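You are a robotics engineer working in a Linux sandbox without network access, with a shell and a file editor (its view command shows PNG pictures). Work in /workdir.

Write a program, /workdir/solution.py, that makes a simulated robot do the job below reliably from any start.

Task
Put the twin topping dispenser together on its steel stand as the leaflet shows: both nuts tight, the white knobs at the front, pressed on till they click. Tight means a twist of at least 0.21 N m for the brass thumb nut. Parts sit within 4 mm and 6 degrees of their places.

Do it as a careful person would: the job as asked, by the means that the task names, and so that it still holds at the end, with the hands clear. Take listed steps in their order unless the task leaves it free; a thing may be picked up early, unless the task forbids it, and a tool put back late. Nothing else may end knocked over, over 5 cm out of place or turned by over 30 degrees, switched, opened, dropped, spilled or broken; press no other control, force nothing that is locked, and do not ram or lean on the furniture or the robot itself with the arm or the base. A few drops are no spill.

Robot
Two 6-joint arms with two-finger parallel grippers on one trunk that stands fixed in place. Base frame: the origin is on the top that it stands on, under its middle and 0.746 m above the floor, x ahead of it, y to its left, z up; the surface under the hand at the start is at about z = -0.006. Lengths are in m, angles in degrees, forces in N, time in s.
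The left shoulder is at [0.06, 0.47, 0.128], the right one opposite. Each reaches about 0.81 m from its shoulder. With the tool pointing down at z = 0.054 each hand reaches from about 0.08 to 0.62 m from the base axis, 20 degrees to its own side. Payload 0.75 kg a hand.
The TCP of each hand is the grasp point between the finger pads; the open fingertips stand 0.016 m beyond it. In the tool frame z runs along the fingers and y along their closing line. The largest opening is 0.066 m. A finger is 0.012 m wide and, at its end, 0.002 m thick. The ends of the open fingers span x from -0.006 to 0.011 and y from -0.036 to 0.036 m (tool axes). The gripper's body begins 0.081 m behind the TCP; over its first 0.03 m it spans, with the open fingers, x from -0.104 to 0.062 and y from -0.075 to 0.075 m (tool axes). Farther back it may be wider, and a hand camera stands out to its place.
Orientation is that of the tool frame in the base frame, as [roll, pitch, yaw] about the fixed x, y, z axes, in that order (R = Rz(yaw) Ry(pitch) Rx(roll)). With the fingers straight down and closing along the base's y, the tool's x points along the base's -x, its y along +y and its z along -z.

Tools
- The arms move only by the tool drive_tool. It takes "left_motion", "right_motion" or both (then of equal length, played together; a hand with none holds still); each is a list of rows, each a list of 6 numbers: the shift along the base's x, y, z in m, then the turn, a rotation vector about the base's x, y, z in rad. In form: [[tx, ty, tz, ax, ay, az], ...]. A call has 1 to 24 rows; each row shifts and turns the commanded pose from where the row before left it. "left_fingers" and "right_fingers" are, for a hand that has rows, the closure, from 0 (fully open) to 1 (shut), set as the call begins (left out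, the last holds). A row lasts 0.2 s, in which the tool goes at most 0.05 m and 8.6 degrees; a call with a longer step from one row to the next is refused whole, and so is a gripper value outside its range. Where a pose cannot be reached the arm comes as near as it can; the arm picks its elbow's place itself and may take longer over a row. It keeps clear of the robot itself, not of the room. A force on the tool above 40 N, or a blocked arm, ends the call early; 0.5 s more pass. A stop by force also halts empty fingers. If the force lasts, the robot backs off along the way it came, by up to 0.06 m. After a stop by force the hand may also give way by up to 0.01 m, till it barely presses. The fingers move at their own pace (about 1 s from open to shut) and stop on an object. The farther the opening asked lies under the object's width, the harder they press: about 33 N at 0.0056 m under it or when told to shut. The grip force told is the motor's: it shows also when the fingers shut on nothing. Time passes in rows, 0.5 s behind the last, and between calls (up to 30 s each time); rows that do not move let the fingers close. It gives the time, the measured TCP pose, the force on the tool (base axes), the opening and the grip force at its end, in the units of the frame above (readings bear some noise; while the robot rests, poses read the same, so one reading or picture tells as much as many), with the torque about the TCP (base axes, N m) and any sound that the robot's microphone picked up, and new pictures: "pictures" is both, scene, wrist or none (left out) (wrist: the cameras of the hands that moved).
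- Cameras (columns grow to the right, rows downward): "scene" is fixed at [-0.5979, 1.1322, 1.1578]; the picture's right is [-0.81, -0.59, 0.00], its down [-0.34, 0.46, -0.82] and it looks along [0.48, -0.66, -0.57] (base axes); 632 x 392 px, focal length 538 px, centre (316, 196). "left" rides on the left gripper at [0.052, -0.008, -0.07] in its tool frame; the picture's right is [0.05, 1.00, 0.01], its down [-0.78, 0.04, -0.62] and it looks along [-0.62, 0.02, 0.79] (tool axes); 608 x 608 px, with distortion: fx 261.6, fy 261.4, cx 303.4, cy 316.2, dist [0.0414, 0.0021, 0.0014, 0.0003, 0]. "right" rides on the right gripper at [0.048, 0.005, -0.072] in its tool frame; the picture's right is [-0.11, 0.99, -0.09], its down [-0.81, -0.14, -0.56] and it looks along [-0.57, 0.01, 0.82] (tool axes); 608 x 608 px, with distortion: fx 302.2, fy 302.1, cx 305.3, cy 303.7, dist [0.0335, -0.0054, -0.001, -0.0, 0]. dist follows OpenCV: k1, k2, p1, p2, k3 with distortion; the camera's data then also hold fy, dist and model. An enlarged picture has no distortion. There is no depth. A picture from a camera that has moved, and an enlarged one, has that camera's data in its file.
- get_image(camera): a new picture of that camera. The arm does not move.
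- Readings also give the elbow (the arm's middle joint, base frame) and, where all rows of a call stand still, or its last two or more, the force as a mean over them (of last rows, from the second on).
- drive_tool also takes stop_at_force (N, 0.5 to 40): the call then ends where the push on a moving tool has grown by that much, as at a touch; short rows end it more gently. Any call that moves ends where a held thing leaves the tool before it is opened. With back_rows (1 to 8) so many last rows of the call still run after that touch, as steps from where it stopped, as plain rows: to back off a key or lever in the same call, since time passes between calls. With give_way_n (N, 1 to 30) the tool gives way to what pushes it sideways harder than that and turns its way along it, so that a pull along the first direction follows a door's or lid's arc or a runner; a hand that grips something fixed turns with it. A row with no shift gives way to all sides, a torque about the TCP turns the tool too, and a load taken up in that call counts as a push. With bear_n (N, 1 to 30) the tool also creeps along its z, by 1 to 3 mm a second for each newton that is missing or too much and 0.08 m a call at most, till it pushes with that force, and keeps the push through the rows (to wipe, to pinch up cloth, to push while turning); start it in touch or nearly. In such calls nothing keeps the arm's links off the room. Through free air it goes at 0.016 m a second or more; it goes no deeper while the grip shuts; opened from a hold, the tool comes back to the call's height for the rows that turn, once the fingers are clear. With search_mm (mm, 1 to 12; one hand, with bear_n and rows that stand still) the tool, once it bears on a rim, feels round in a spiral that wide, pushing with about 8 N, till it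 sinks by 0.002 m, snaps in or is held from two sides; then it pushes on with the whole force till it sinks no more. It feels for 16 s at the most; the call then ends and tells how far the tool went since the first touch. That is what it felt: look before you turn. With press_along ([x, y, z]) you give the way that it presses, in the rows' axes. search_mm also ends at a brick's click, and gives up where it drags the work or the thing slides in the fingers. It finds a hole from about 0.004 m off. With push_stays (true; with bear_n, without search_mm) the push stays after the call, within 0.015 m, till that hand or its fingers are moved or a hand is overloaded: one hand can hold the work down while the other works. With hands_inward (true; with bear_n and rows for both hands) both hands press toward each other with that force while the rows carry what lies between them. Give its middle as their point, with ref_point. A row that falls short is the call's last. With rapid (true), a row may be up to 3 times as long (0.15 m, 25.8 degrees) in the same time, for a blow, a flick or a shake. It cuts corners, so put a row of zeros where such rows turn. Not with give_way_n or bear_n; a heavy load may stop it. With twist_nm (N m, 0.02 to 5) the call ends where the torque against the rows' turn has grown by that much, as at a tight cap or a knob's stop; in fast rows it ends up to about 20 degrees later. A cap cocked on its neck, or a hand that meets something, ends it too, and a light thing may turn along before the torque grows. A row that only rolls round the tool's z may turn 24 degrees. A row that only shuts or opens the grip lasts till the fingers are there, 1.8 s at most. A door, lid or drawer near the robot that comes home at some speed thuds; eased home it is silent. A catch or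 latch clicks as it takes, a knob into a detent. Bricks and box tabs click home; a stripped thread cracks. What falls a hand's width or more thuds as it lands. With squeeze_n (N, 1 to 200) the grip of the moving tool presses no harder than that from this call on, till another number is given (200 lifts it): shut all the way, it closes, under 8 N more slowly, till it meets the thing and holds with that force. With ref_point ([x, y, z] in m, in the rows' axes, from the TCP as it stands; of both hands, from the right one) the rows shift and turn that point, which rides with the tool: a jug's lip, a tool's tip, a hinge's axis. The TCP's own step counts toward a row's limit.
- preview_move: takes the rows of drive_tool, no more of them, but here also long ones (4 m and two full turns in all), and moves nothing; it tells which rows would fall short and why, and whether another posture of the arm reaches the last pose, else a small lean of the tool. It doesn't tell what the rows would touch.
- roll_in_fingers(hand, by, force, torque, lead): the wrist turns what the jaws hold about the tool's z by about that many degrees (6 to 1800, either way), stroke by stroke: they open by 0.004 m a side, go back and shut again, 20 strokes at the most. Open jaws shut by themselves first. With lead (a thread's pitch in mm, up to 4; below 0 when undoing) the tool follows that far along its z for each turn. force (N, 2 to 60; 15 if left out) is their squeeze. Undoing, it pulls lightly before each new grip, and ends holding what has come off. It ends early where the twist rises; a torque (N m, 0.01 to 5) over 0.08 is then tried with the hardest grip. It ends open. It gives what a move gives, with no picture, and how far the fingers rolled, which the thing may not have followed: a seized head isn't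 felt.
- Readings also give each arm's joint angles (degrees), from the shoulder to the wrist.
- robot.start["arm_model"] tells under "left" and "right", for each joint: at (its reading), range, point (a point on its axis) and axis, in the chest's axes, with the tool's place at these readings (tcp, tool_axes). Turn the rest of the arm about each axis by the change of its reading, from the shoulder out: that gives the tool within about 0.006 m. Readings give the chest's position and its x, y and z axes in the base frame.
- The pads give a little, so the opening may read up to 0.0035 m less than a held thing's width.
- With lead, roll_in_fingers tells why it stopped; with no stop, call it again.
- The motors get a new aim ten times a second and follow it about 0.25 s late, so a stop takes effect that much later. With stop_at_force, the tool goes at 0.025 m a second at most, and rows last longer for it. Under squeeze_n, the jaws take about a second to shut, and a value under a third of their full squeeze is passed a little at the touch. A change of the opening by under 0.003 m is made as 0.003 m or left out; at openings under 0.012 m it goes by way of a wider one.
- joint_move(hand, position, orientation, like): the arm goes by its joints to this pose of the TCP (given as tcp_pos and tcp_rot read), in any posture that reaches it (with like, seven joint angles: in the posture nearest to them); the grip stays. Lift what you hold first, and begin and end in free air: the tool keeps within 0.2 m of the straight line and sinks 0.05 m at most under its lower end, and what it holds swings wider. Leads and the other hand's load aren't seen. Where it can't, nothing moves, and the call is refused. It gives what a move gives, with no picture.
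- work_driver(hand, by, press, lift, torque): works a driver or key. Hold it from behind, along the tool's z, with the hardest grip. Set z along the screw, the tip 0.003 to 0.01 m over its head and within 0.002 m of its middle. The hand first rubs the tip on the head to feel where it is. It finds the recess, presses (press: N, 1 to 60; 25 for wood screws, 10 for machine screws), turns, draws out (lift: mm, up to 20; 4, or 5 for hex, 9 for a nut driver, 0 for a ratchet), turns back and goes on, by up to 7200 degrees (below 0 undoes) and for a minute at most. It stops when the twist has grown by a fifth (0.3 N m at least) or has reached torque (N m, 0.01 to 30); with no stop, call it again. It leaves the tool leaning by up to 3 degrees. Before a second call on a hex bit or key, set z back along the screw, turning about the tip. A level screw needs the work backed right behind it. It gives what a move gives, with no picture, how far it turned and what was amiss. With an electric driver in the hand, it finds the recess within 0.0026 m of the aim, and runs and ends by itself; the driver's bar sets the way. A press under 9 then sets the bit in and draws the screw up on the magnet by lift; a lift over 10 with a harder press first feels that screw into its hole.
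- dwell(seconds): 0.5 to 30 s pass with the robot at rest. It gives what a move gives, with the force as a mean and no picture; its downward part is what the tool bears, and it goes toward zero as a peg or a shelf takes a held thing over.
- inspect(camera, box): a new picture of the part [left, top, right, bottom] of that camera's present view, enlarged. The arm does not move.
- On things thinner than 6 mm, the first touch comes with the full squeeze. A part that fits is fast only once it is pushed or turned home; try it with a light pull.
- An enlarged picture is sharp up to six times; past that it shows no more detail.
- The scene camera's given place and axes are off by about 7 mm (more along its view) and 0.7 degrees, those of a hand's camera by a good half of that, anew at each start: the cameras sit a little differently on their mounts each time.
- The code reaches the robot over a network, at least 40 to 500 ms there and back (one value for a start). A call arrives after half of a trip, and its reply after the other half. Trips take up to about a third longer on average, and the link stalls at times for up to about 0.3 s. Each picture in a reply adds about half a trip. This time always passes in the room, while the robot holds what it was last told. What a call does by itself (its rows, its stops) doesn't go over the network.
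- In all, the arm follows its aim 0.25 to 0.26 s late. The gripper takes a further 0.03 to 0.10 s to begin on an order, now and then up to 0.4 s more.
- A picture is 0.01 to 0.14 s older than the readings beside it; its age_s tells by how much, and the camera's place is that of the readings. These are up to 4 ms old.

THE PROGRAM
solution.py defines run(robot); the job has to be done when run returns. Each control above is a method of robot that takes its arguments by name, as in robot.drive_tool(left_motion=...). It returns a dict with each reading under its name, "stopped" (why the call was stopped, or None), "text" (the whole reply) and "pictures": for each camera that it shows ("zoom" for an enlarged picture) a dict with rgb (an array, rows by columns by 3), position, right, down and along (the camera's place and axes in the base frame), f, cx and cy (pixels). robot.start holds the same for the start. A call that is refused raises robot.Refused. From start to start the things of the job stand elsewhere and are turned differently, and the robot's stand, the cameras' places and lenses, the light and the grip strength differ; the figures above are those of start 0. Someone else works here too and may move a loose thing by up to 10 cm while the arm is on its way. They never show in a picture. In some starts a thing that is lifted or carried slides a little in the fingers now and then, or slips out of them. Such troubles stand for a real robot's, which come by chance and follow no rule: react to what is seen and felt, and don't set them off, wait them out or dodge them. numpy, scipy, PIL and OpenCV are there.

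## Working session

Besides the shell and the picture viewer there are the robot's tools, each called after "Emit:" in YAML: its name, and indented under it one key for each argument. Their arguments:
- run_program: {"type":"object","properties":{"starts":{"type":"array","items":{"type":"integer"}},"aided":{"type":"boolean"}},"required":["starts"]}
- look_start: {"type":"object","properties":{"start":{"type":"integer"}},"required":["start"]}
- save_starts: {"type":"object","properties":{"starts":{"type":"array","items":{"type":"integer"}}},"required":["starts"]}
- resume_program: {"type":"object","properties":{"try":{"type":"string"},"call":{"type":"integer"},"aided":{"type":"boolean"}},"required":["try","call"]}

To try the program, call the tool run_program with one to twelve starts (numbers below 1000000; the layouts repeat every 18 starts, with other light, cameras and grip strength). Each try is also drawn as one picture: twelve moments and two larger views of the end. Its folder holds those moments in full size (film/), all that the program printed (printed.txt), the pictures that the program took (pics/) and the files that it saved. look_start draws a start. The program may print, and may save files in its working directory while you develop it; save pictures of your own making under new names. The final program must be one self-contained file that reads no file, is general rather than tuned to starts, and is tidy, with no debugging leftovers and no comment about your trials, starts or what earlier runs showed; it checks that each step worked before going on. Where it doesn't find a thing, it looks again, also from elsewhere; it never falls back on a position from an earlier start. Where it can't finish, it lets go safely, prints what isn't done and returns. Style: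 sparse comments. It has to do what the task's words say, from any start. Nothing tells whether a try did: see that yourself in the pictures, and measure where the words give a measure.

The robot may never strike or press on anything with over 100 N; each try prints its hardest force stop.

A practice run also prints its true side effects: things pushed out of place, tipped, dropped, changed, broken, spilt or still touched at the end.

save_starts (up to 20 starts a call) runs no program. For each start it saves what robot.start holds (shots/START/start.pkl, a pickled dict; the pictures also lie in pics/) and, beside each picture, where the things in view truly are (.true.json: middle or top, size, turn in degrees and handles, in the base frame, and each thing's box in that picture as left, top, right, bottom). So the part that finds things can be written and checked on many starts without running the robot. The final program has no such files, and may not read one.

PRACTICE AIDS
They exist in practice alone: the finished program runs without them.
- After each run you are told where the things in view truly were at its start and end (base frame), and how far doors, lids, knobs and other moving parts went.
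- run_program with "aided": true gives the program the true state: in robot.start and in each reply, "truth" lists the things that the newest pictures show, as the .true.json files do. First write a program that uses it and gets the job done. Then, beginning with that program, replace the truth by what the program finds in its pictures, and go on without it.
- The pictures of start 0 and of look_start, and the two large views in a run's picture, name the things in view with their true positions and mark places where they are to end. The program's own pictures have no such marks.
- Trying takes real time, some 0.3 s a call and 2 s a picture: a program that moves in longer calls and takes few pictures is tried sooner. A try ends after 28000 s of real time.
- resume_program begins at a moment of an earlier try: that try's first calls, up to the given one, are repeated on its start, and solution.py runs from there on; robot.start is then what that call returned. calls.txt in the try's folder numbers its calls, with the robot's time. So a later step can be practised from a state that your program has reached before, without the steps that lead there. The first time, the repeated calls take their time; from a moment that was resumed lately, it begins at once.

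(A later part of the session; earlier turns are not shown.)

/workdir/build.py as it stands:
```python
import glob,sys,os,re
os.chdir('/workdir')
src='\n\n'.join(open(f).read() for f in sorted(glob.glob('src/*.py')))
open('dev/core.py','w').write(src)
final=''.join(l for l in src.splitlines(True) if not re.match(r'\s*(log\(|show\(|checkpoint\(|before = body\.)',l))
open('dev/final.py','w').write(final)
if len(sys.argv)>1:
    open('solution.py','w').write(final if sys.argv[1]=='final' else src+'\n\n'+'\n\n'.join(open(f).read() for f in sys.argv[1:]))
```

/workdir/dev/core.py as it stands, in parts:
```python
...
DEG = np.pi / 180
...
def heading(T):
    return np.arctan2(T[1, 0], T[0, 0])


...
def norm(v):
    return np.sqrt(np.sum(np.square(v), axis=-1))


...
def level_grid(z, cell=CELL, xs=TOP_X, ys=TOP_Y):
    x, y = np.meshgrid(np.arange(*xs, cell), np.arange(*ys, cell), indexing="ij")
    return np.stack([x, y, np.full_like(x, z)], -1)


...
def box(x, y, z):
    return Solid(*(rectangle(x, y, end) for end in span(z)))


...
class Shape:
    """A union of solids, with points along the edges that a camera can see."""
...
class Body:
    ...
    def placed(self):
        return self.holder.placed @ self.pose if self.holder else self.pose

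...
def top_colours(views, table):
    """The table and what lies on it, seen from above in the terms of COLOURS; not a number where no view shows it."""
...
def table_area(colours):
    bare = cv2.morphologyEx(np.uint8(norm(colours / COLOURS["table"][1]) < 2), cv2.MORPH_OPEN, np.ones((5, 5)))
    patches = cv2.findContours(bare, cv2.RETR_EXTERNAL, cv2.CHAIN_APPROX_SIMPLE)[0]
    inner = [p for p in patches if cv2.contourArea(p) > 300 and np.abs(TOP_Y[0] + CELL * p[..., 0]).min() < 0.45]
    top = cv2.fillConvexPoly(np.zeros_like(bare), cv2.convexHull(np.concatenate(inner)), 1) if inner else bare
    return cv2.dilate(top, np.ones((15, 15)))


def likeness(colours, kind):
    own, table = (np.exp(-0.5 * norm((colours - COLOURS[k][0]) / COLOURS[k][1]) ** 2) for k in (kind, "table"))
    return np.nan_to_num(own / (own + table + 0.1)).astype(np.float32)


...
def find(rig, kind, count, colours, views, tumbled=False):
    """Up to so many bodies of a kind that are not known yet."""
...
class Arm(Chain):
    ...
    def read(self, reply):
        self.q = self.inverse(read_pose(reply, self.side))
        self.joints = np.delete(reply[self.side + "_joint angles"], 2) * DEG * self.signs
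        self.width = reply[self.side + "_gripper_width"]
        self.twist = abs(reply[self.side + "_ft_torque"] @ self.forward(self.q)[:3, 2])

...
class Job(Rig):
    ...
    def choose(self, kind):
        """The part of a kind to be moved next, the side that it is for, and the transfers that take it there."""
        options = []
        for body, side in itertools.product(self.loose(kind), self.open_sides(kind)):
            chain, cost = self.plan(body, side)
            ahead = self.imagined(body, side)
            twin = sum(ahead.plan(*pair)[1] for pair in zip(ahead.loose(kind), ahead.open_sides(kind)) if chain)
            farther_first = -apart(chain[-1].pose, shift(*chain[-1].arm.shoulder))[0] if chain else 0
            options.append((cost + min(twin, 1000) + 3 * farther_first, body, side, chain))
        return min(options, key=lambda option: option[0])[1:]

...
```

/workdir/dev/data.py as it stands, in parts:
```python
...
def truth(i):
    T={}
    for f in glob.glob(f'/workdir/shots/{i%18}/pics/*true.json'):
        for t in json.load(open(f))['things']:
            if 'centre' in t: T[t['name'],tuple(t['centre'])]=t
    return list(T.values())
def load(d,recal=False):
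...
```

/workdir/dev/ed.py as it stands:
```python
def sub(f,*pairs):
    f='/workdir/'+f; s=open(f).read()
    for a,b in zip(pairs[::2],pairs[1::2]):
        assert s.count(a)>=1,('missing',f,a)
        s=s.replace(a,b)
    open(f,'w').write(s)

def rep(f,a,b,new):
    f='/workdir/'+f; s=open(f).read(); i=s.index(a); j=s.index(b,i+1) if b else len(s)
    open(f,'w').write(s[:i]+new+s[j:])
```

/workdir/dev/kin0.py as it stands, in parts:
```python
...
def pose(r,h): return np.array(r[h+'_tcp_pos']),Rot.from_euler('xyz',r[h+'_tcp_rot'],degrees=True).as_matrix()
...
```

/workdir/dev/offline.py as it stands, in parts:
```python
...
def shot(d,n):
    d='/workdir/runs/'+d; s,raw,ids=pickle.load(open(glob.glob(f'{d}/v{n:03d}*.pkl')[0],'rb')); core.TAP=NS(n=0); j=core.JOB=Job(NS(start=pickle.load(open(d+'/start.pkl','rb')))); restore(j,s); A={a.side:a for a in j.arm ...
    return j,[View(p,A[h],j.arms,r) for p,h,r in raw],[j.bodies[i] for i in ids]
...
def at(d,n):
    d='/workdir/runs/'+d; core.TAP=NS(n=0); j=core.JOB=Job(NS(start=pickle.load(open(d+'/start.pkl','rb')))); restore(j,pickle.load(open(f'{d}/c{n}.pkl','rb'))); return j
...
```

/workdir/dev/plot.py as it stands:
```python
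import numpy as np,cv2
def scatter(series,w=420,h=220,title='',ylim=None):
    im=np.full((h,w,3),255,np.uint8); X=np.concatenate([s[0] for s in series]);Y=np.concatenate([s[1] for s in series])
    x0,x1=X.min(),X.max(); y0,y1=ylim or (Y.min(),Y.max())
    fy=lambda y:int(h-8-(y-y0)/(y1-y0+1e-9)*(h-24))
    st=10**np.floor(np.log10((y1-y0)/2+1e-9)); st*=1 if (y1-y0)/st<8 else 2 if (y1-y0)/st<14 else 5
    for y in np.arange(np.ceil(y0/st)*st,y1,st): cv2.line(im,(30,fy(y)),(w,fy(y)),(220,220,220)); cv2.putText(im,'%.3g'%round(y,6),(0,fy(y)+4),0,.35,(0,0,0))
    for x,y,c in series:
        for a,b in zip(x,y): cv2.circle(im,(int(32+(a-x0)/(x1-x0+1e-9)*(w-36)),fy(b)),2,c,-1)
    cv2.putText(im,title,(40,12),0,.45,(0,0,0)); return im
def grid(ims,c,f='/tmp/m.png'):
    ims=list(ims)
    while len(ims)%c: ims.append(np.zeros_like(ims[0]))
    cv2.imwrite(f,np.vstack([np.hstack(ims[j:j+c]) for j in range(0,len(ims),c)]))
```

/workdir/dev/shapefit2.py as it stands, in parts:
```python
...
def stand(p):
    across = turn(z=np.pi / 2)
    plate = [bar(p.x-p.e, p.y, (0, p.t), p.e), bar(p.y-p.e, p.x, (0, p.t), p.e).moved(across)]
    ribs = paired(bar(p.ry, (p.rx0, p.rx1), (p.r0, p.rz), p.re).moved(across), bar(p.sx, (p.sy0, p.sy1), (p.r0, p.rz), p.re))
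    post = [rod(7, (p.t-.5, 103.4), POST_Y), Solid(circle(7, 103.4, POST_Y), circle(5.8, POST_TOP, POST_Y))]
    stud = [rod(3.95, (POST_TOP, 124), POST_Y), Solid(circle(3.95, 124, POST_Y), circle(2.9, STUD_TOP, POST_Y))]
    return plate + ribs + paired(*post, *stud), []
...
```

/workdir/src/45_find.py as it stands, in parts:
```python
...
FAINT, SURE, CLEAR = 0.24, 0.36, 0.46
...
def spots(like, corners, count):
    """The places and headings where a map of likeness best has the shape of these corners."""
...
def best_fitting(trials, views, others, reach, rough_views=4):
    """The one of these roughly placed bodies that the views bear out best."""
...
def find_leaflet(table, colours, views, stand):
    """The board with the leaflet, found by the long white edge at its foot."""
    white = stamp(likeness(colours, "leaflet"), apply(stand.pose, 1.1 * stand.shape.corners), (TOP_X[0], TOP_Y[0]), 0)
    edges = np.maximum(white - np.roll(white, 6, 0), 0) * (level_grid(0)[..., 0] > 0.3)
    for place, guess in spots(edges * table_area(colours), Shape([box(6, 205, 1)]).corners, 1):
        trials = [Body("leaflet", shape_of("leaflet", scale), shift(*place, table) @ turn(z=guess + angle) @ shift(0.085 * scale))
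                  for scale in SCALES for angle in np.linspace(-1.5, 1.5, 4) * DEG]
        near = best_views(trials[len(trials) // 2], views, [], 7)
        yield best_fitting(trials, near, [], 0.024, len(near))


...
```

View /tmp/m.png

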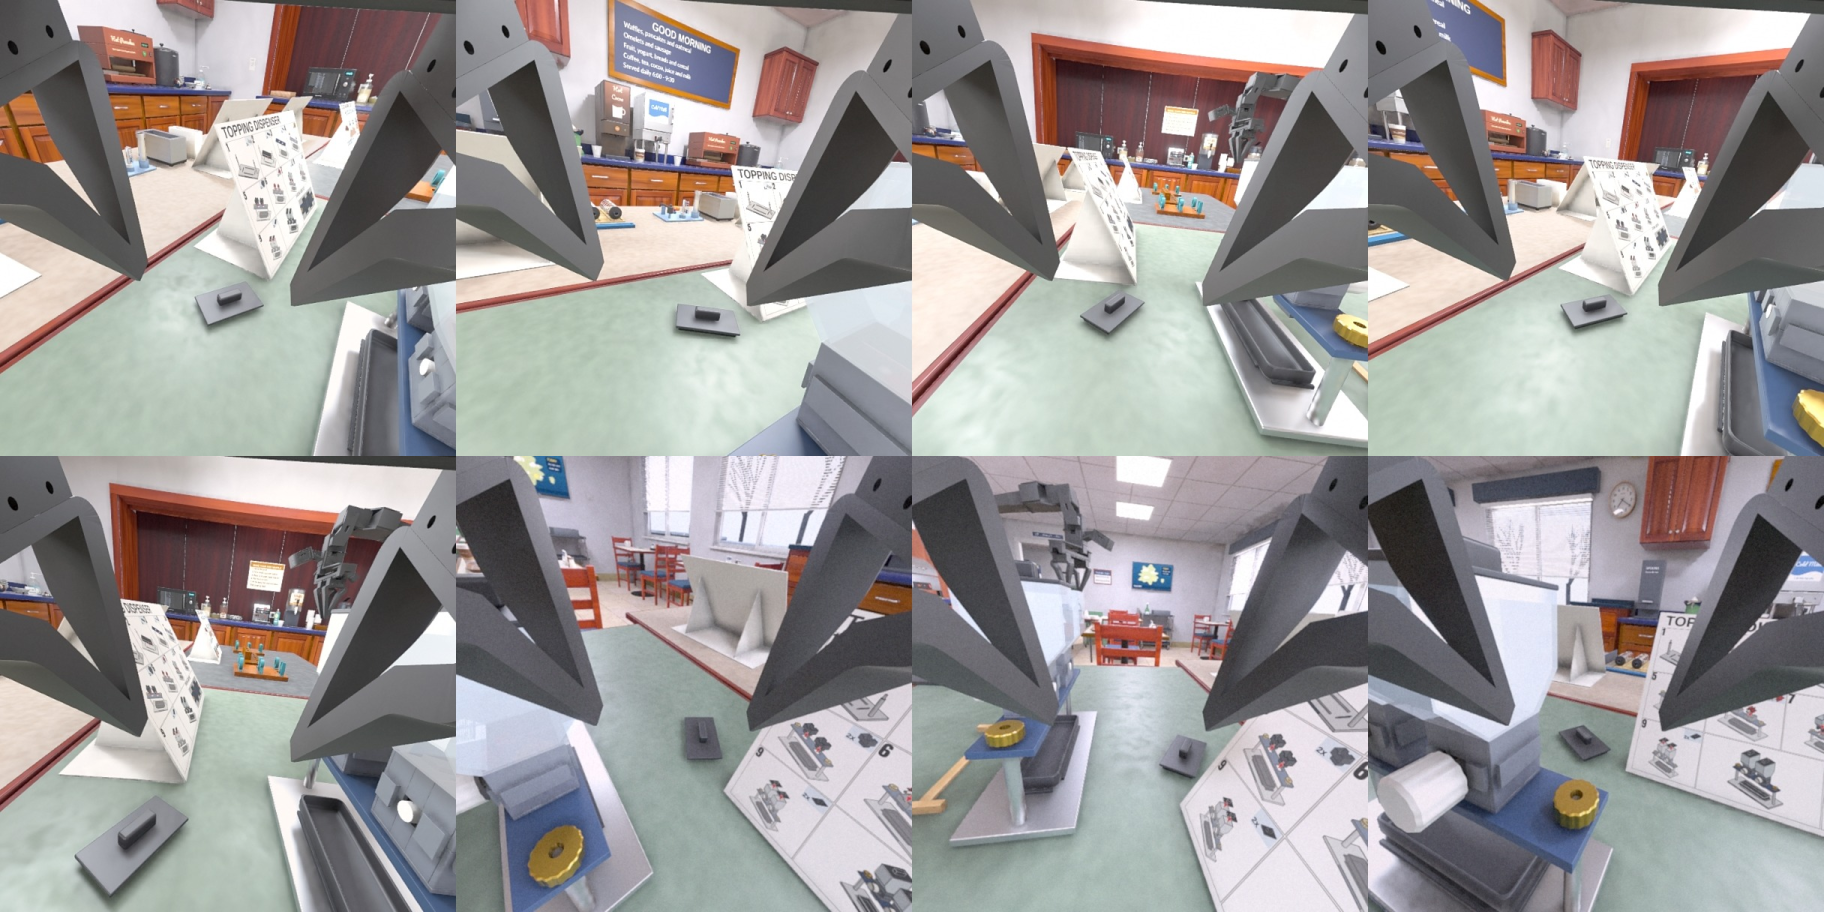

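```bash
cd /workdir/dev && cat > t_127.py <<'E'
from offline import *
ims=[]
for n in (1008,1022):
    j,V,_=shot('072_start127',n)
    c=top_colours(V,j.table); like=likeness(c,'lid'); area=table_area(c)
    g=level_grid(0); i=np.unravel_index(norm(g[...,:2]-[.597,.062]).argmin(),like.shape)
    print(n,c[i[0]-8:i[0]+9:4,i[1]-8:i[1]+9:4].reshape(-1,3).round(2).tolist(),like[i],area[i])
    print([(b.kind,b.placed[:3,3].round(3).tolist()) for b in j.bodies if not b.holder])
    ims.append(np.hstack([np.uint8(np.clip(np.nan_to_num(c[...,0])*100+128,0,255)),np.uint8(like*255),np.uint8(area*255)]))
cv2.imwrite('/tmp/m.png',np.vstack(ims))
E
python3 t_127.py
```

```text
1008 [[-0.9, 0.1, 0.14], [-0.9, 0.08, 0.18], [-0.9, 0.09, 0.17], [-0.9, 0.12, 0.15], [-0.9, 0.11, 0.16], [-0.78, 0.07, 0.14], [-0.9, 0.1, 0.16], [-0.9, 0.08, 0.18], [-0.9, 0.09, 0.16], [-0.9, 0.07, 0.16], [-0.22, 0.08, 0.13], [-0.22, 0.1, 0.16], [-0.79, 0.09, 0.14], [-0.9, 0.09, 0.15], [-0.9, 0.07, 0.13], [-0.23, 0.04, 0.07], [-0.18, 0.07, 0.12], [-0.23, 0.08, 0.13], [-0.59, 0.08, 0.13], [-0.78, 0.1, 0.14], [-0.11, 0.01, 0.01], [-0.07, 0.01, 0.02], [-0.17, 0.04, 0.07], [-0.18, 0.07, 0.11], [-0.19, 0.08, 0.13]] 0.89961773 1
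[('stand', [0.367, 0.063, -0.008]), ('leaflet', [0.679, -0.083, -0.009])]
1022 [[-0.9, 0.04, 0.2], [-0.9, 0.09, 0.17], [-0.9, 0.1, 0.14], [-0.9, 0.11, 0.14], [-0.88, 0.1, 0.13], [-0.9, 0.04, 0.12], [-0.9, 0.05, 0.14], [-0.9, 0.07, 0.13], [-0.9, 0.13, 0.19], [-0.9, 0.1, 0.18], [-0.86, 0.11, 0.16], [-0.86, 0.12, 0.17], [-0.61, 0.11, 0.14], [-0.57, 0.1, 0.13], [-0.9, 0.09, 0.14], [-0.7, 0.02, 0.07], [-0.76, 0.1, 0.12], [-0.62, 0.06, 0.08], [-0.59, 0.09, 0.13], [-0.72, 0.08, 0.13], [-0.29, -0.02, -0.01], [-0.6, 0.07, 0.15], [-0.63, 0.04, 0.04], [-0.67, 0.08, 0.14], [-0.7, 0.07, 0.12]] 0.9051557 1
[('stand', [0.367, 0.063, -0.008]), ('leaflet', [0.679, -0.083, -0.009])]
```

View /tmp/m.png

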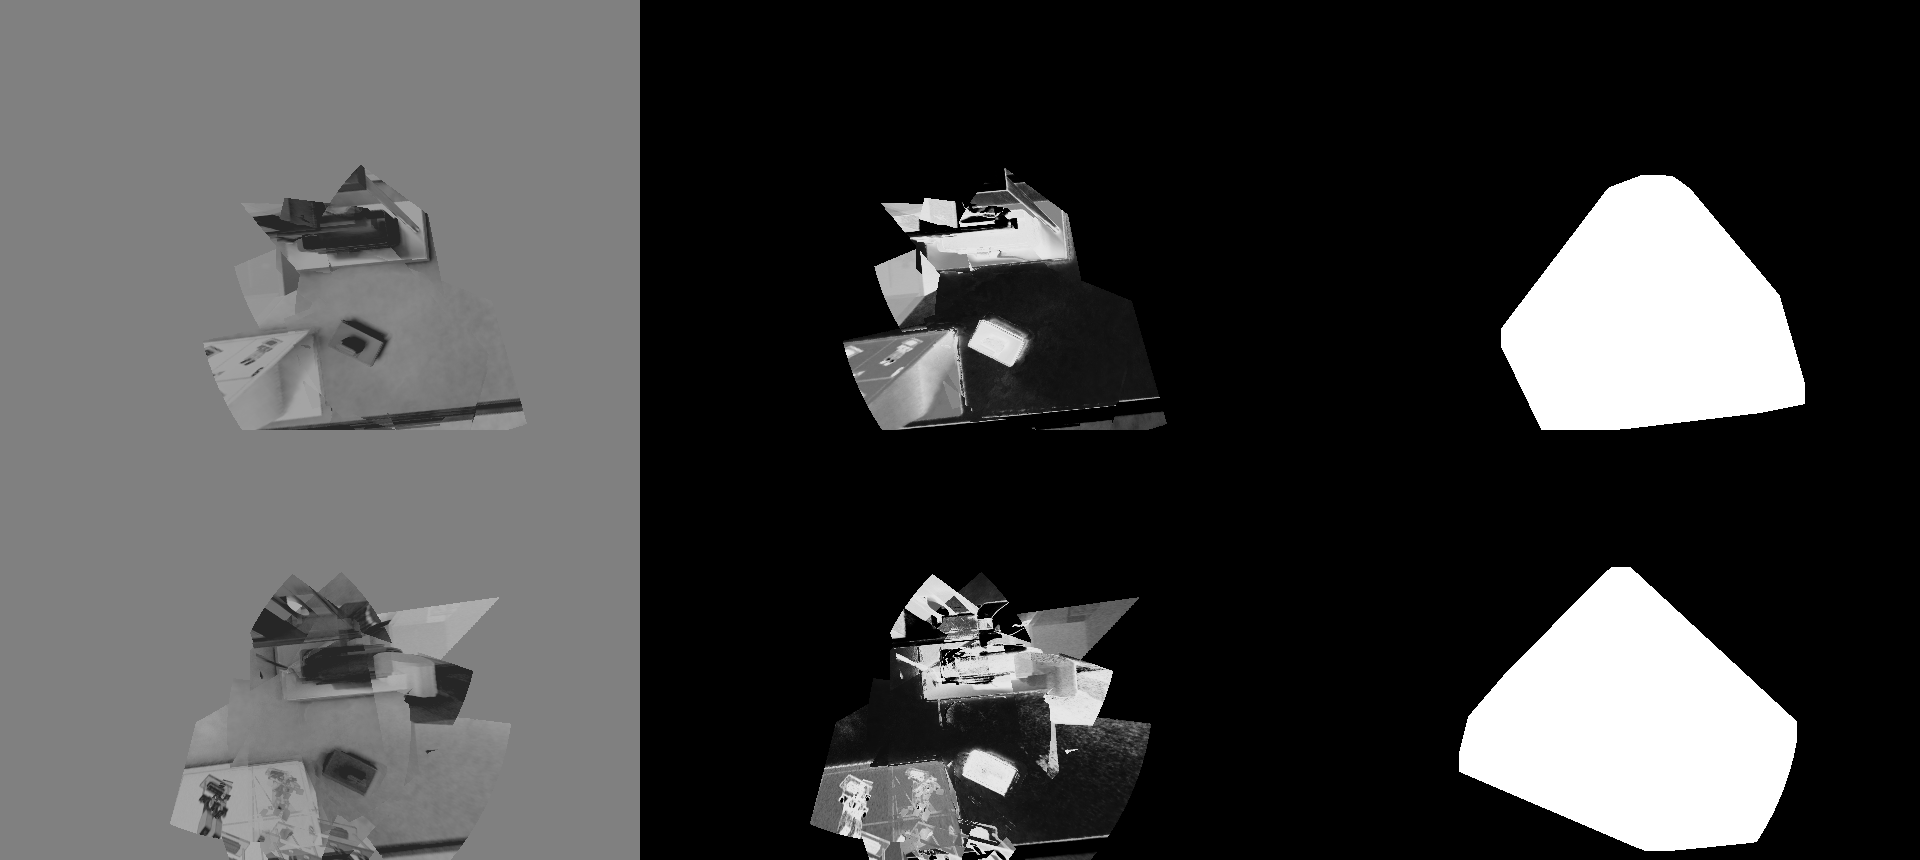

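```bash
cd /workdir/dev && cat data.py | head -30; cat t_leaf.py | head -30; for d in ../runs/06[0579]_* ../runs/07[02]_*; do echo -n "$(basename $d) "; grep -o "('leaflet', [0-9.]*)" $d/log.txt | head -1; done | column -c 200; ls ../shots/1 ../shots/1/pics; ls ../runs/072_start127 | grep -v "^v\|^c[0-9]"
```

```text
from core import *; import pickle,time,glob,json,os,sys
from plot import grid
from types import SimpleNamespace as NS
np.set_printoptions(suppress=True,linewidth=200,precision=2)
def truth(i):
    T={}
    for f in glob.glob(f'/workdir/shots/{i%18}/pics/*true.json'):
        for t in json.load(open(f))['things']:
            if 'centre' in t: T[t['name'],tuple(t['centre'])]=t
    return list(T.values())
def load(d,recal=False):
    d='/workdir/runs/'+d; st,log=pickle.load(open(d+'/log.pkl','rb')); rig=Rig(NS(start=st)); A={a.side:a for a in rig.arms}
    V=[View(l[1],A[l[0]],rig.arms,l[2]) for l in log]
    if recal or not os.path.exists(d+'/cal.pkl'):
        z=calibrate(V[:22],rig.arms); n=0; pickle.dump((z,n,[a.errors for a in rig.arms]),open(d+'/cal.pkl','wb'))
    rig.table,rig.agree,E=pickle.load(open(d+'/cal.pkl','rb'))
    for a,e in zip(rig.arms,E): a.set_errors(e)
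    for v in V: v.place()
    rig.log=log; rig.truth=truth(int(d.split('start')[-1]))
    return rig,V
def mosaic(V,z,cell=2e-3):
    g=level_grid(z,cell); S=[]
    for v in V:
        px=v.project(g); ok=v.shows(px,2)&(sample(v.fingers,px)==0)&(v.eye[2]-z>.5*norm(g-v.eye)); im=sample(v.rgb,px).astype(np.float32)
        im*=np.array([110,135,125])/np.median(im[ok],0); im[~ok]=np.nan; S.append(im)
    import warnings; warnings.simplefilter('ignore')
    return np.clip(np.nan_to_num(np.nanmedian(S,0)),0,255).astype(np.uint8)[::-1,::-1,::-1].copy()
def draw(v,bodies,others=(),size=400,rot=True,crop=True):
    im=(255*(v.rgb[...,::-1]/255.)**.7).astype(np.uint8); P=[Outline(v,b,others,gap=2.5).pixels for b in bodies]; px=P[0] if crop==1 else np.concatenate(P)
    if crop and len(px): c=(px.min(0)+px.max(0))/2; r=np.ptp(px,axis=0).max()*.6+8
from offline import *
core.log=lambda *a:None
ims=[]
for d in sys.argv[1:]:
    j=at(d,37); rig,V=load(d); b=[b for b in j.bodies if b.kind=='leaflet'][0]; s=b.shape.high[1]/.205
    u,w=np.meshgrid(np.linspace(205,-205,520),np.linspace(1,0,380)); P=apply(b.pose,np.stack([-94+149*w,u,259*w],-1)*MM*s)
    def q(v):
        px=v.project(P); return (v.shows(px)&(sample(v.fingers,px)==0))*np.abs(np.linalg.det(np.stack(np.gradient(px,axis=(0,1)),-1)))*((P-v.eye)@v.pose[:3,2]>.05)
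    Q=np.array([q(v) for v in V]); I=np.array([sample(v.rgb,v.project(P)) for v in V])
    im=np.take_along_axis(I,Q.argmax(0)[None,...,None],0)[0][...,::-1].copy(); cv2.putText(im,d[-3:],(5,20),0,.6,(0,0,255),2); ims.append(im)
cv2.imwrite('/tmp/m.png',np.vstack([np.hstack(ims[i:i+3]) for i in range(0,len(ims),3)]))
../shots/1:
pics
start.pkl

../shots/1/pics:
000_left.json
000_left.png
000_left.true.json
000_right.json
000_right.png
000_right.true.json
000_scene.json
000_scene.png
000_scene.true.json
calls.txt
film
film.png
log.pkl
log.txt
pics
printed.txt
solution.py
start.pklbash: column: command not found
```

```bash
cd /workdir/dev && cat > t_leaf2.py <<'E'
from offline import *
core.log=lambda *a:None
import re
for d in sorted(glob.glob('../runs/06[0579]_*')+glob.glob('../runs/07[02]_*')):
    d=d[8:]
    if not os.path.exists(f'../runs/{d}/c37.pkl'): continue
    j=at(d,37); b=[b for b in j.bodies if b.kind=='leaflet']; n=int(d.split('start')[1])
    t=[t for t in truth(n) if t['name']=='leaflet']
    if b:
        b=b[0]; print(d,n%18,b.pose[:2,3].round(3),round(heading(b.pose)/DEG),round(b.shape.high[1]/.205,2),round(b.agreement,2),[(x['centre'][:2],x['size'][:2]) for x in t][:2])
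    else: print(d,'none')
E
python3 t_leaf2.py; python3 -c "
import pickle
s=pickle.load(open('/workdir/runs/072_start127/c37.pkl','rb')); print(s['agree'])"
```

```text
065_start10 10 [ 0.66 -0.34] -1 0.97 0.62 [([0.652, -0.341], [0.401, 0.184])]
065_start11 11 [ 0.65 -0.21] -1 0.97 0.56 []
065_start12 12 [ 0.64 -0.24] -6 0.99 0.57 []
065_start2 2 [ 0.61 -0.28] 8 0.94 0.41 [([0.615, -0.273], [0.388, 0.178])]
065_start3 3 [ 0.62 -0.35] -6 1.03 0.63 []
067_start108 0 [ 0.67 -0.34] 6 1.09 0.5 []
067_start109 1 [ 0.68 -0.22] 7 0.97 0.63 []
067_start110 2 [ 0.61 -0.28] 9 0.94 0.48 [([0.615, -0.273], [0.388, 0.178])]
067_start111 3 [ 0.62 -0.36] -7 1.02 0.55 []
067_start112 4 [ 0.68 -0.27] 2 1.01 0.58 []
067_start113 5 [ 0.58 -0.29] -1 1.01 0.65 []
069_start112 4 [ 0.68 -0.28] 2 1.01 0.55 []
069_start114 6 [ 0.65 -0.31] -1 1.05 0.51 []
069_start115 7 [ 0.59 -0.43] -2 1.05 0.63 [([0.59, -0.427], [0.429, 0.197])]
069_start116 8 [ 0.69 -0.37] 6 1.02 0.5 []
069_start117 9 [ 0.55 -0.4 ] -7 1.0 0.56 [([0.548, -0.4], [0.409, 0.188])]
069_start118 10 [ 0.66 -0.34] -1 0.97 0.49 [([0.652, -0.341], [0.401, 0.184])]
070_start119 11 [ 0.65 -0.21] -1 0.98 0.68 []
070_start120 12 [ 0.64 -0.24] -6 0.99 0.66 []
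070_start121 13 [ 0.69 -0.35] 5 0.99 0.47 []
070_start122 14 [ 0.64 -0.33] -4 1.01 0.52 []
070_start123 15 [ 0.66 -0.34] -1 0.98 0.62 [([0.666, -0.342], [0.4, 0.183])]
070_start124 16 [ 0.54 -0.4 ] 1 1.07 0.53 []
072_start125 17 [ 0.68 -0.29] 2 1.09 0.61 []
072_start126 0 [ 0.67 -0.34] 6 1.08 0.57 []
072_start127 1 [ 0.68 -0.08] 7 1.13 0.22 []
072_start128 2 [ 0.61 -0.28] 9 0.95 0.49 [([0.615, -0.273], [0.388, 0.178])]
072_start130 4 [ 0.69 -0.28] 2 1.03 0.54 []
072_start138 12 [ 0.64 -0.24] -6 0.99 0.61 []
[np.float64(0.6754448799833336), np.float64(0.6146312204544359), np.float64(0.21907593532825692), np.float64(0.4626146645523484), np.float64(0.6587909905467081), np.float64(0.5788193577296527), np.float64(0.6459940283230083), np.float64(0.63656327103001), np.float64(0.5381171500050599), np.float64(0.5164414454138829), np.float64(0.5406808616337091), np.float64(0.5144871348042203), np.float64(0.5886675080029083), np.float64(0.539479804732943), np.float64(0.5692286298730347), np.float64(0.5238782840066454)]
```

```bash
cd /workdir && python3 - <<'E'
exec(open('/workdir/dev/ed.py').read())
sub('src/45_find.py','''    for place, guess in spots(edges * table_area(colours), Shape([box(6, 205, 1)]).corners, 1):
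''','''    options = []
    for place, guess in spots(edges * table_area(colours), Shape([box(6, 205, 1)]).corners, 15):
''','''        yield best_fitting(trials, near, [], 0.024, len(near))
''','''        options.append(best_fitting(trials, near, [], 0.024, len(near)))
        if options[-1].agreement > CLEAR:
            break
    return sorted(options, key=lambda body: body.agreement)[-1:]
''')
E
python3 build.py; cd dev; cat > t_leaf3.py <<'E'
from offline import *
core.log=lambda *a:None
for d in sys.argv[1:]:
    j=at(d,37); rig,V=load(d); c=top_colours(V,rig.table); t=time.time()
    bf=core.best_fitting
    def spy(*a):
        b=bf(*a); print('   ',b.pose[:2,3],round(b.agreement,2)); return b
    core.best_fitting=spy
    b=find_leaflet(rig.table,c,V,j.stand)[0]; core.best_fitting=bf
    print(d,b.pose[:2,3],b.agreement,time.time()-t)
E
python3 t_leaf3.py 072_start127 065_start2
```

```text
    [ 0.68 -0.08] 0.22
    [ 0.68 -0.1 ] 0.23
    [ 0.68 -0.22] 0.67
072_start127 [ 0.68 -0.22] 0.6677401099546938 8.007956504821777
    [ 0.61 -0.28] 0.5
065_start2 [ 0.61 -0.28] 0.4956308508523537 3.3164255619049072
```

```bash
cd /workdir/dev && cat > t_127.py <<'E'
from offline import *
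core.log=lambda *a:None
d='072_start127'
j0=at(d,37); rig,V0=load(d); L=find_leaflet(rig.table,top_colours(V0,rig.table),V0,j0.stand)[0]
j,V,_=shot(d,1008); j.bodies=[L if b.kind=='leaflet' else b for b in j.bodies]
f=find(j,'lid',1,top_colours(V,j.table),V,True); print([(b.middle,b.agreement) for b in f]); j.bodies+=f
b,side,chain=j.choose('lid'); print([(c.arm.side,c.pose[:3,3]) for c in chain])
E
python3 t_127.py; cd ..; awk '$1>=636 && $1<=830' runs/072_start126/log.txt | grep -v "trim\|refit" | cut -c1-250
```

```text
[(array([0.59, 0.06, 0.  ]), 0.5610770808827763)]
[]
639 measure [0.0 -0.1 0.3 | 0.0 -0.3 0.1] [-0.1 -0.2 0.0 | 0.2 -0.1 -0.0] [0.68, 0.59, 0.77, 0.66]
639 at [-1.9 -0.9 0.9 | -0.6 0.2 0.2] 0.535 1.22
643 seated [-2.3 -0.7 -0.1 | 15.2 0.4 0.4] 0.709
643 checkpoint 1492 s cpu 101 MB 496
643 == hopper 1 left 0 lean 60 0.0602 [-75.0, 28.0, 63.0, 60.0, 82.0, -85.0]
649 look [-0.3 0.1 0.7 | -0.0 -0.0 0.0] 0.567
661 width 0.0595 0.0602 [-0.4 -0.6 -1.3 | 0.1 0.5 -0.4]
663 held [1.6 0.1 2.5 | 0.2 0.0 -0.4] 0.269
670 FAILED the left arm does not get where it should
670 checkpoint 1549 s cpu 104 MB 496
675 held [-0.2 -0.6 -1.9 | -0.4 0.3 0.2] 0.235
695 stand [-1.0 0.6 0.3 | 0.0 0.0 0.3] 0.465 0.322
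695 == hopper 1 left 0 lean 60 0.0602 [-76.0, 28.0, 64.0, 60.0, 82.0, 94.0]
701 look [-0.0 0.2 -0.1 | -0.0 0.0 -0.0] 0.605
711 width 0.0595 0.0602 [0.6 -0.2 -0.7 | -0.1 0.0 0.1]
713 held [0.3 0.0 -0.1 | -0.0 0.0 0.1] 0.712
725 measure [0.1 -0.0 1.2 | 0.1 -0.1 -0.0] [-0.0 0.8 0.3 | 0.1 0.0 -0.0] [0.68, 0.7, 0.67, 0.69, 0.63, 0.51]
725 at [1.9 0.2 21.7 | 0.0 -0.1 0.0] 21.7 21.8
735 measure [-0.1 0.1 -0.7 | -0.1 0.1 0.0] [0.3 0.1 0.0 | -0.0 -0.0 -0.5] [0.71, 0.67, 0.55, 0.5]
735 at [-0.1 -0.9 7.5 | 0.3 0.2 -0.0] 7.21 7.77
739 measure [0.3 -0.2 0.0 | -0.0 -0.0 0.0] [-0.3 -0.3 0.1 | -0.0 0.0 -0.5] [0.65, 0.66, 0.54, 0.42]
739 at [0.6 -0.2 -0.4 | 0.1 -0.1 -0.1] -0.476 -0.277
743 seated [-0.2 -0.7 -0.1 | -0.1 0.1 0.3] 0.672
743 checkpoint 1734 s cpu 115 MB 496
743 == hopper -1 right 0 lean 50 0.0602 [67.0, 6.0, 91.0, -50.0, 65.0, 72.0]
750 look [-0.8 -3.6 1.7 | 0.0 -0.0 1.9] 0.063
750 FAILED a hopper has been moved
750 checkpoint 1750 s cpu 116 MB 496
764 stand [-0.5 -0.9 0.4 | -0.0 0.0 -0.1] 0.435 0.369
764 checkpoint 1775 s cpu 120 MB 496
780 rated hopper [(0.48, '[484.1 41.8 61.5]', 1.0), (0.15, '[389.5 160.2 61.4]', -1.0), (0.14, '[392.7 121.2 44.5]', -0.0), (0.14, '[484.7 15.7 61.4]', -1.0)]
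793 rated hopper [(0.6, '[242.8 85.6 41.5]', 0.31), (0.55, '[248.1 70.1 61.2]', -1.0), (0.49, '[484.0 41.8 61.4]', 1.0), (0.39, '[254.3 -148.9 61.2]', 1.0)]
793 search 7 [(array([0.22, 0.15, 0.02]), array([-0.95, -0.  ,  0.31]), 0.5960262590535015)]
793 == hopper -1 right 0 lean 30 0.00322 [45.0, 2.0, 85.0, 22.0, 74.0, 122.0]
798 look [-4.2 7.8 0.2 | -0.0 0.0 -0.3] 0.0776
798 FAILED a hopper has been moved
798 checkpoint 2075 s cpu 330 MB 496
812 stand [-0.7 -1.0 0.7 | -0.0 0.1 -0.1] 0.446 0.366
812 checkpoint 2104 s cpu 333 MB 496
830 rated hopper [(0.5, '[484.2 41.5 61.0]', 1.0), (0.31, '[527.9 -28.0 41.9]', 0.31), (0.31, '[537.2 -31.8 26.2]', -0.03), (0.3, '[532.4 83.8 61.2]', -1.0)]
```

```bash
cd /workdir; awk '($1>=37 && $1<=110)|| ($1>=850 && $1<=1010)' runs/072_start130/log.txt | grep -v "trim\|refit" | cut -c1-250; grep -n "40 N\|force" runs/072_start130/log.txt | cut -c1-300 | head
```

```text
37 agreeing 4993
37 1.01 -0.00365 [('stand', 0.65), ('bridge', 0.58), ('leaflet', 0.54), ('dish', 0.53), ('wheel', 0.63), ('wheel', 0.59), ('nut', 0.66), ('nut', 0.61), ('knob', 0.61), ('knob', 0.61), ('lid', 0.56), ('lid', 0.55), ('chute', 0.54), ('chute', 0.48), ('
37 checkpoint 159 s cpu 45 MB 499
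37 == dish 0 right 1 lean 20 0.0566 [82.0, 30.0, 92.0, -14.0, 81.0, -7.0]
43 look [-0.3 1.6 -0.1 | -0.0 -0.0 -0.2] 0.724
50 width 0.0558 0.0566 [-0.8 -0.6 -0.3 | 0.0 0.3 -0.4]
51   > drive_tool stopped in row 7 (right hand): the held thing left the tool; the commanded pose is now the measured one
51 FAILED a dish slipped out of the fingers
51 checkpoint 216 s cpu 52 MB 499
69 stand [-0.3 -0.1 0.3 | 0.0 0.1 -0.0] 0.624 0.613
69 checkpoint 249 s cpu 54 MB 499
87 rated dish [(0.35, '[110.2 -301.8 5.4]', 1.0), (0.35, '[110.1 -301.8 5.4]', 1.0), (0.35, '[108.6 -300.4 5.3]', 1.0), (0.35, '[108.6 -300.4 5.3]', 1.0)]
87 search 4 []
103 rated dish [(0.44, '[108.7 -302.5 2.6]', 1.0), (0.44, '[108.7 -302.6 2.7]', 1.0), (0.43, '[108.7 -302.5 2.7]', 1.0), (0.39, '[109.1 -302.3 3.2]', 1.0)]
853 width 0.0237 0.0245 [-0.7 0.9 -1.4 | -0.2 0.5 0.2]
855 held [-0.3 2.1 0.5 | 2.6 -0.0 -0.3] 0.624
867 measure [0.3 2.1 -1.2 | 4.0 -0.1 -0.4] [0.5 0.6 0.5 | 0.2 0.1 0.2] [0.65, 0.66, 0.62, 0.73, 0.67, 0.54]
867 at [0.1 1.6 32.3 | 3.6 0.1 -0.6] 30.9 33.7
873 measure [0.1 -0.3 -0.1 | 0.2 0.0 -0.0] [-0.1 -0.2 -0.2 | 0.0 -0.0 -0.1] [0.63, 0.62, 0.67, 0.64]
873 at [0.1 -0.8 15.9 | 0.5 0.7 -0.4] 15.4 16.4
877 measure [0.0 -0.0 0.0 | 0.1 -0.1 0.0] [0.0 0.0 -0.1 | 0.0 -0.1 0.1] [0.6, 0.63, 0.62, 0.62]
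877 at [-1.2 1.1 5.2 | 0.2 0.0 -0.3] 5.15 5.27
881 measure [-0.2 0.0 -0.0 | -0.0 0.4 -0.2] [-0.0 0.1 0.1 | -0.0 -0.0 0.1] [0.6, 0.65, 0.63, 0.66]
881 at [0.7 0.1 0.0 | -0.2 0.1 -0.3] -0.0703 0.142
885 seated [0.5 0.3 -0.1 | 44.8 0.1 -0.2] 0.684
885 checkpoint 2072 s cpu 184 MB 499
885 == hopper -1 right 0 lean 70 0.0566 [77.0, 36.0, 61.0, -81.0, 75.0, -87.0]
891 look [0.7 -1.6 0.9 | -0.1 0.0 -0.3] 0.453
899 width 0.056 0.0566 [0.0 1.1 0.5 | 0.8 -0.1 0.2]
901 held [0.4 1.5 0.4 | -0.0 -0.2 0.0] 0.574
916 measure [-0.0 -1.4 0.2 | -0.1 -0.1 -0.1] [0.1 0.3 0.7 | -0.2 -0.1 -0.1] [0.73, 0.78, 0.61, 0.64, 0.72, 0.35]
916 at [0.5 -2.8 16.7 | -0.4 0.1 -0.1] 16.4 17
926 measure [-0.1 0.1 -0.6 | -0.0 0.1 0.1] [-0.2 0.4 0.2 | 0.0 -0.2 0.5] [0.75, 0.59, 0.71, 0.45]
926 at [-0.7 2.0 8.7 | -1.9 -0.3 0.5] 7.57 9.88
936 measure [-0.0 0.2 0.0 | 0.1 -0.0 -0.0] [-0.1 -0.4 0.1 | -0.0 -0.0 -0.4] [0.74, 0.59, 0.68, 0.43]
936 at [0.8 -0.9 4.0 | -0.8 -0.1 0.1] 3.47 4.46
940 measure [-0.1 0.2 0.5 | 0.0 0.0 0.0] [-0.2 -0.2 -0.1 | -0.0 -0.0 -0.1] [0.72, 0.55, 0.69, 0.2]
940 at [-0.1 -0.5 -0.2 | -0.1 -0.1 0.0] -0.297 -0.117
944 seated [-0.8 -0.1 -0.4 | 0.1 0.3 0.2] 0.637
944 checkpoint 2257 s cpu 192 MB 499
944 == hopper 1 left 0 lean 20 0.0566 [-54.0, 14.0, 71.0, 18.0, 83.0, -57.0]
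945 FAILED the right arm has no free way
945 checkpoint 2261 s cpu 196 MB 499
968 stand [-0.6 -0.9 0.7 | -0.0 0.0 0.2] 0.578 0.479
968 == hopper 1 left 0 lean 20 0.0566 [-54.0, 14.0, 71.0, 18.0, 83.0, -57.0]
971 look [-0.0 -0.3 -0.2 | -0.0 0.0 0.1] 0.542
976 width 0.0558 0.0566 [-0.7 0.5 -0.7 | 0.1 0.0 -0.1]
978 held [-0.1 0.2 -0.1 | -0.2 0.1 0.1] 0.585
991 measure [0.5 1.0 -3.2 | 0.2 0.0 0.2] [0.1 -0.6 0.3 | -0.0 -0.1 0.1] [0.69, 0.68, 0.68, 0.5, 0.64, 0.38]
991 at [2.4 3.8 18.2 | 0.5 0.1 0.3] 17.9 18.5
998 measure [-0.3 0.3 -0.2 | 0.1 0.0 0.0] [0.4 0.3 0.1 | 0.2 -0.2 0.2] [0.61, 0.69, 0.63, 0.39]
998 at [-1.2 0.1 7.3 | 0.2 0.3 -0.2] 7.01 7.56
1002 measure [2.1 0.5 -0.1 | 0.3 -1.6 0.0] [-0.1 0.8 -0.3 | 0.0 -0.2 0.1] [0.59, 0.5, 0.6, 0.31]
1002 at [1.2 0.6 -0.1 | 0.2 -1.4 -0.0] -0.778 0.619
1006 seated [-0.6 0.1 -0.4 | -0.1 0.4 -0.1] 0.637
1006 checkpoint 2448 s cpu 213 MB 499
1006 == knob -1 left 1 lean 30 0.0263 [-1.0, 36.0, 83.0, 2.0, 91.0, -3.0]
355:1095   > drive_tool stopped in row 20 (left hand): the force on the tool passed its limit at 40 N (the readings are from after the stop); the commanded pose is now the measured one
```

```bash
cd /workdir; awk '($1>=1070 && $1<=1115)' runs/072_start130/log.txt | grep -v "trim\|refit" | cut -c1-250; sed -n '663,672p' runs/072_start126/calls.txt | cut -c1-330; cd dev; cat >> t_127.py <<'E'
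why(j,b)
print(b.pose[:3,3],heading(b.pose)/DEG, j.stand.pose[:3,3])
E
python3 t_127.py
```

```text
1070   > drive_tool heard: snap
1070 push 9 17.8 [-41.7 0.3 52.0]
1075 stand [-0.3 0.2 0.4 | 0.1 0.0 0.2] 0.511 0.445
1077 seated [-0.6 -0.7 0.2 | 0.0 -0.3 -0.3] 0.719
1079 seated [0.1 -0.1 -0.4 | 0.1 0.1 -0.0] 0.644
1079 checkpoint 2650 s cpu 225 MB 499
1079 == knob 1 left 1 lean 10 0.0263 [-15.0, 34.0, 81.0, 5.0, 74.0, 12.0]
1085 look [-2.1 -4.4 0.2 | 0.0 -0.0 -0.3] 0.639
1085 bore 1.03 -1
1088 look [-0.1 1.1 0.4 | 0.0 -0.0 0.0] 0.607
1094 width 0.0256 0.0263 [-0.8 -0.8 1.0 | -0.0 0.1 -0.2]
1095   > drive_tool stopped in row 20 (left hand): the force on the tool passed its limit at 40 N (the readings are from after the stop); the commanded pose is now the measured one
1098 rest 0.609 0.363 [-2.9 -7.5 1.0 | -0.0 -0.0 -0.2]
1099 held [-1.7 -1.1 3.9 | -0.2 0.1 0.8] 0.538
1103 held [-0.2 0.1 1.2 | 1.0 -0.6 -0.2] 0.572
1107 checkpoint 2708 s cpu 227 MB 499
1107 == knob 1 left 0 lean 40 0.0347 [-67.0, 8.0, 105.0, 46.0, 58.0, -92.0]
1110 look [3.6 -1.6 0.3 | 0.0 -0.0 0.2] 0.715
1110 bore 1.02 -1
1113 look [0.4 0.2 -0.4 | 0.0 -0.0 0.2] 0.614
663 1285.5 s get_image
664 1286.4 s joint_move
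665 1292.8 s drive_tool
666 1297.0 s drive_tool
667 1297.8 s joint_move
668 1298.9 s drive_tool
669 1299.7 s joint_move
670 1300.8 s drive_tool
671 1301.6 s joint_move
672 1307.8 s drive_tool
[(array([0.59, 0.06, 0.  ]), 0.5610770808827763)]
[]
left 70 37 [1.7 1.9 1.4] [-41.  47.  87. 144.  25.  21.] [(-19, 3, 'nut'), (-8, 3, 'stand'), (-5, 3, 'chute')] False
left 40 37 [1.8 1.8 1.6] [-40.  47.  66.  16.  27. 149.] [(-10, 3, 'hopper')] False
left 30 37 [2.6 2.9 2.1] [-39.  52.  52.   6.  45. 159.] [(-4, 3, 'hopper')] False
left 30 37 [0.9 1.1 0.4] [-39.  53.  50.   6.  46. -21.] [(-3, 3, 'hopper')] False
left 40 37 [0.7 0.4 0.5] [-39.  47.  65.  16.  28. -30.] [(-9, 3, 'hopper')] False
left 70 37 [3.4 3.1 3.7] [ -41.   47.   87.  144.   25. -158.] [(-16, 3, 'nut'), (-5, 3, 'chute'), (-5, 3, 'stand')] False
right 60 12 [3.8 2.6 1.7] [ 40.  64.  43.  53.  24. -67.] [(-1, 2, 'leaflet'), (2, 1, 'leaflet')] False
right 70 12 [4.1 2.8 2. ] [  39.   64.   51.   94.   21. -108.] [(-1, 1, 'leaflet'), (-1, 2, 'leaflet')] False
right 70 12 [3.7 2.7 1.2] [39. 64. 51. 96. 21. 71.] [(-1, 0, 'leaflet'), (-1, 2, 'leaflet')] False
right 60 12 [4.1 3.  1.7] [ 39.  64.  44.  55.  23. 111.] [(-1, 2, 'leaflet'), (3, 0, 'leaflet')] False
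[ 0.59  0.06 -0.01] 63.47972769932404 [ 0.37  0.06 -0.01]
```

```bash
cd /workdir; python3 - <<'E'
import cv2,numpy as np,glob
F=['runs/072_start126/v663_held.jpg','runs/072_start126/v675_held.jpg','runs/072_start126/v713_held.jpg']
a=np.hstack([cv2.imread(f) for f in F])
b=cv2.imread('runs/072_start125/v100_measure.jpg'); c=np.hstack([cv2.imread('runs/072_start125/v104_seated.jpg'),cv2.imread('runs/072_start125/v075_held.jpg')])
print(a.shape,b.shape,c.shape)
cv2.imwrite('/tmp/m.png',np.vstack([a,b,c]))
E
```

```text
(608, 1824, 3) (608, 1824, 3) (608, 1824, 3)
```

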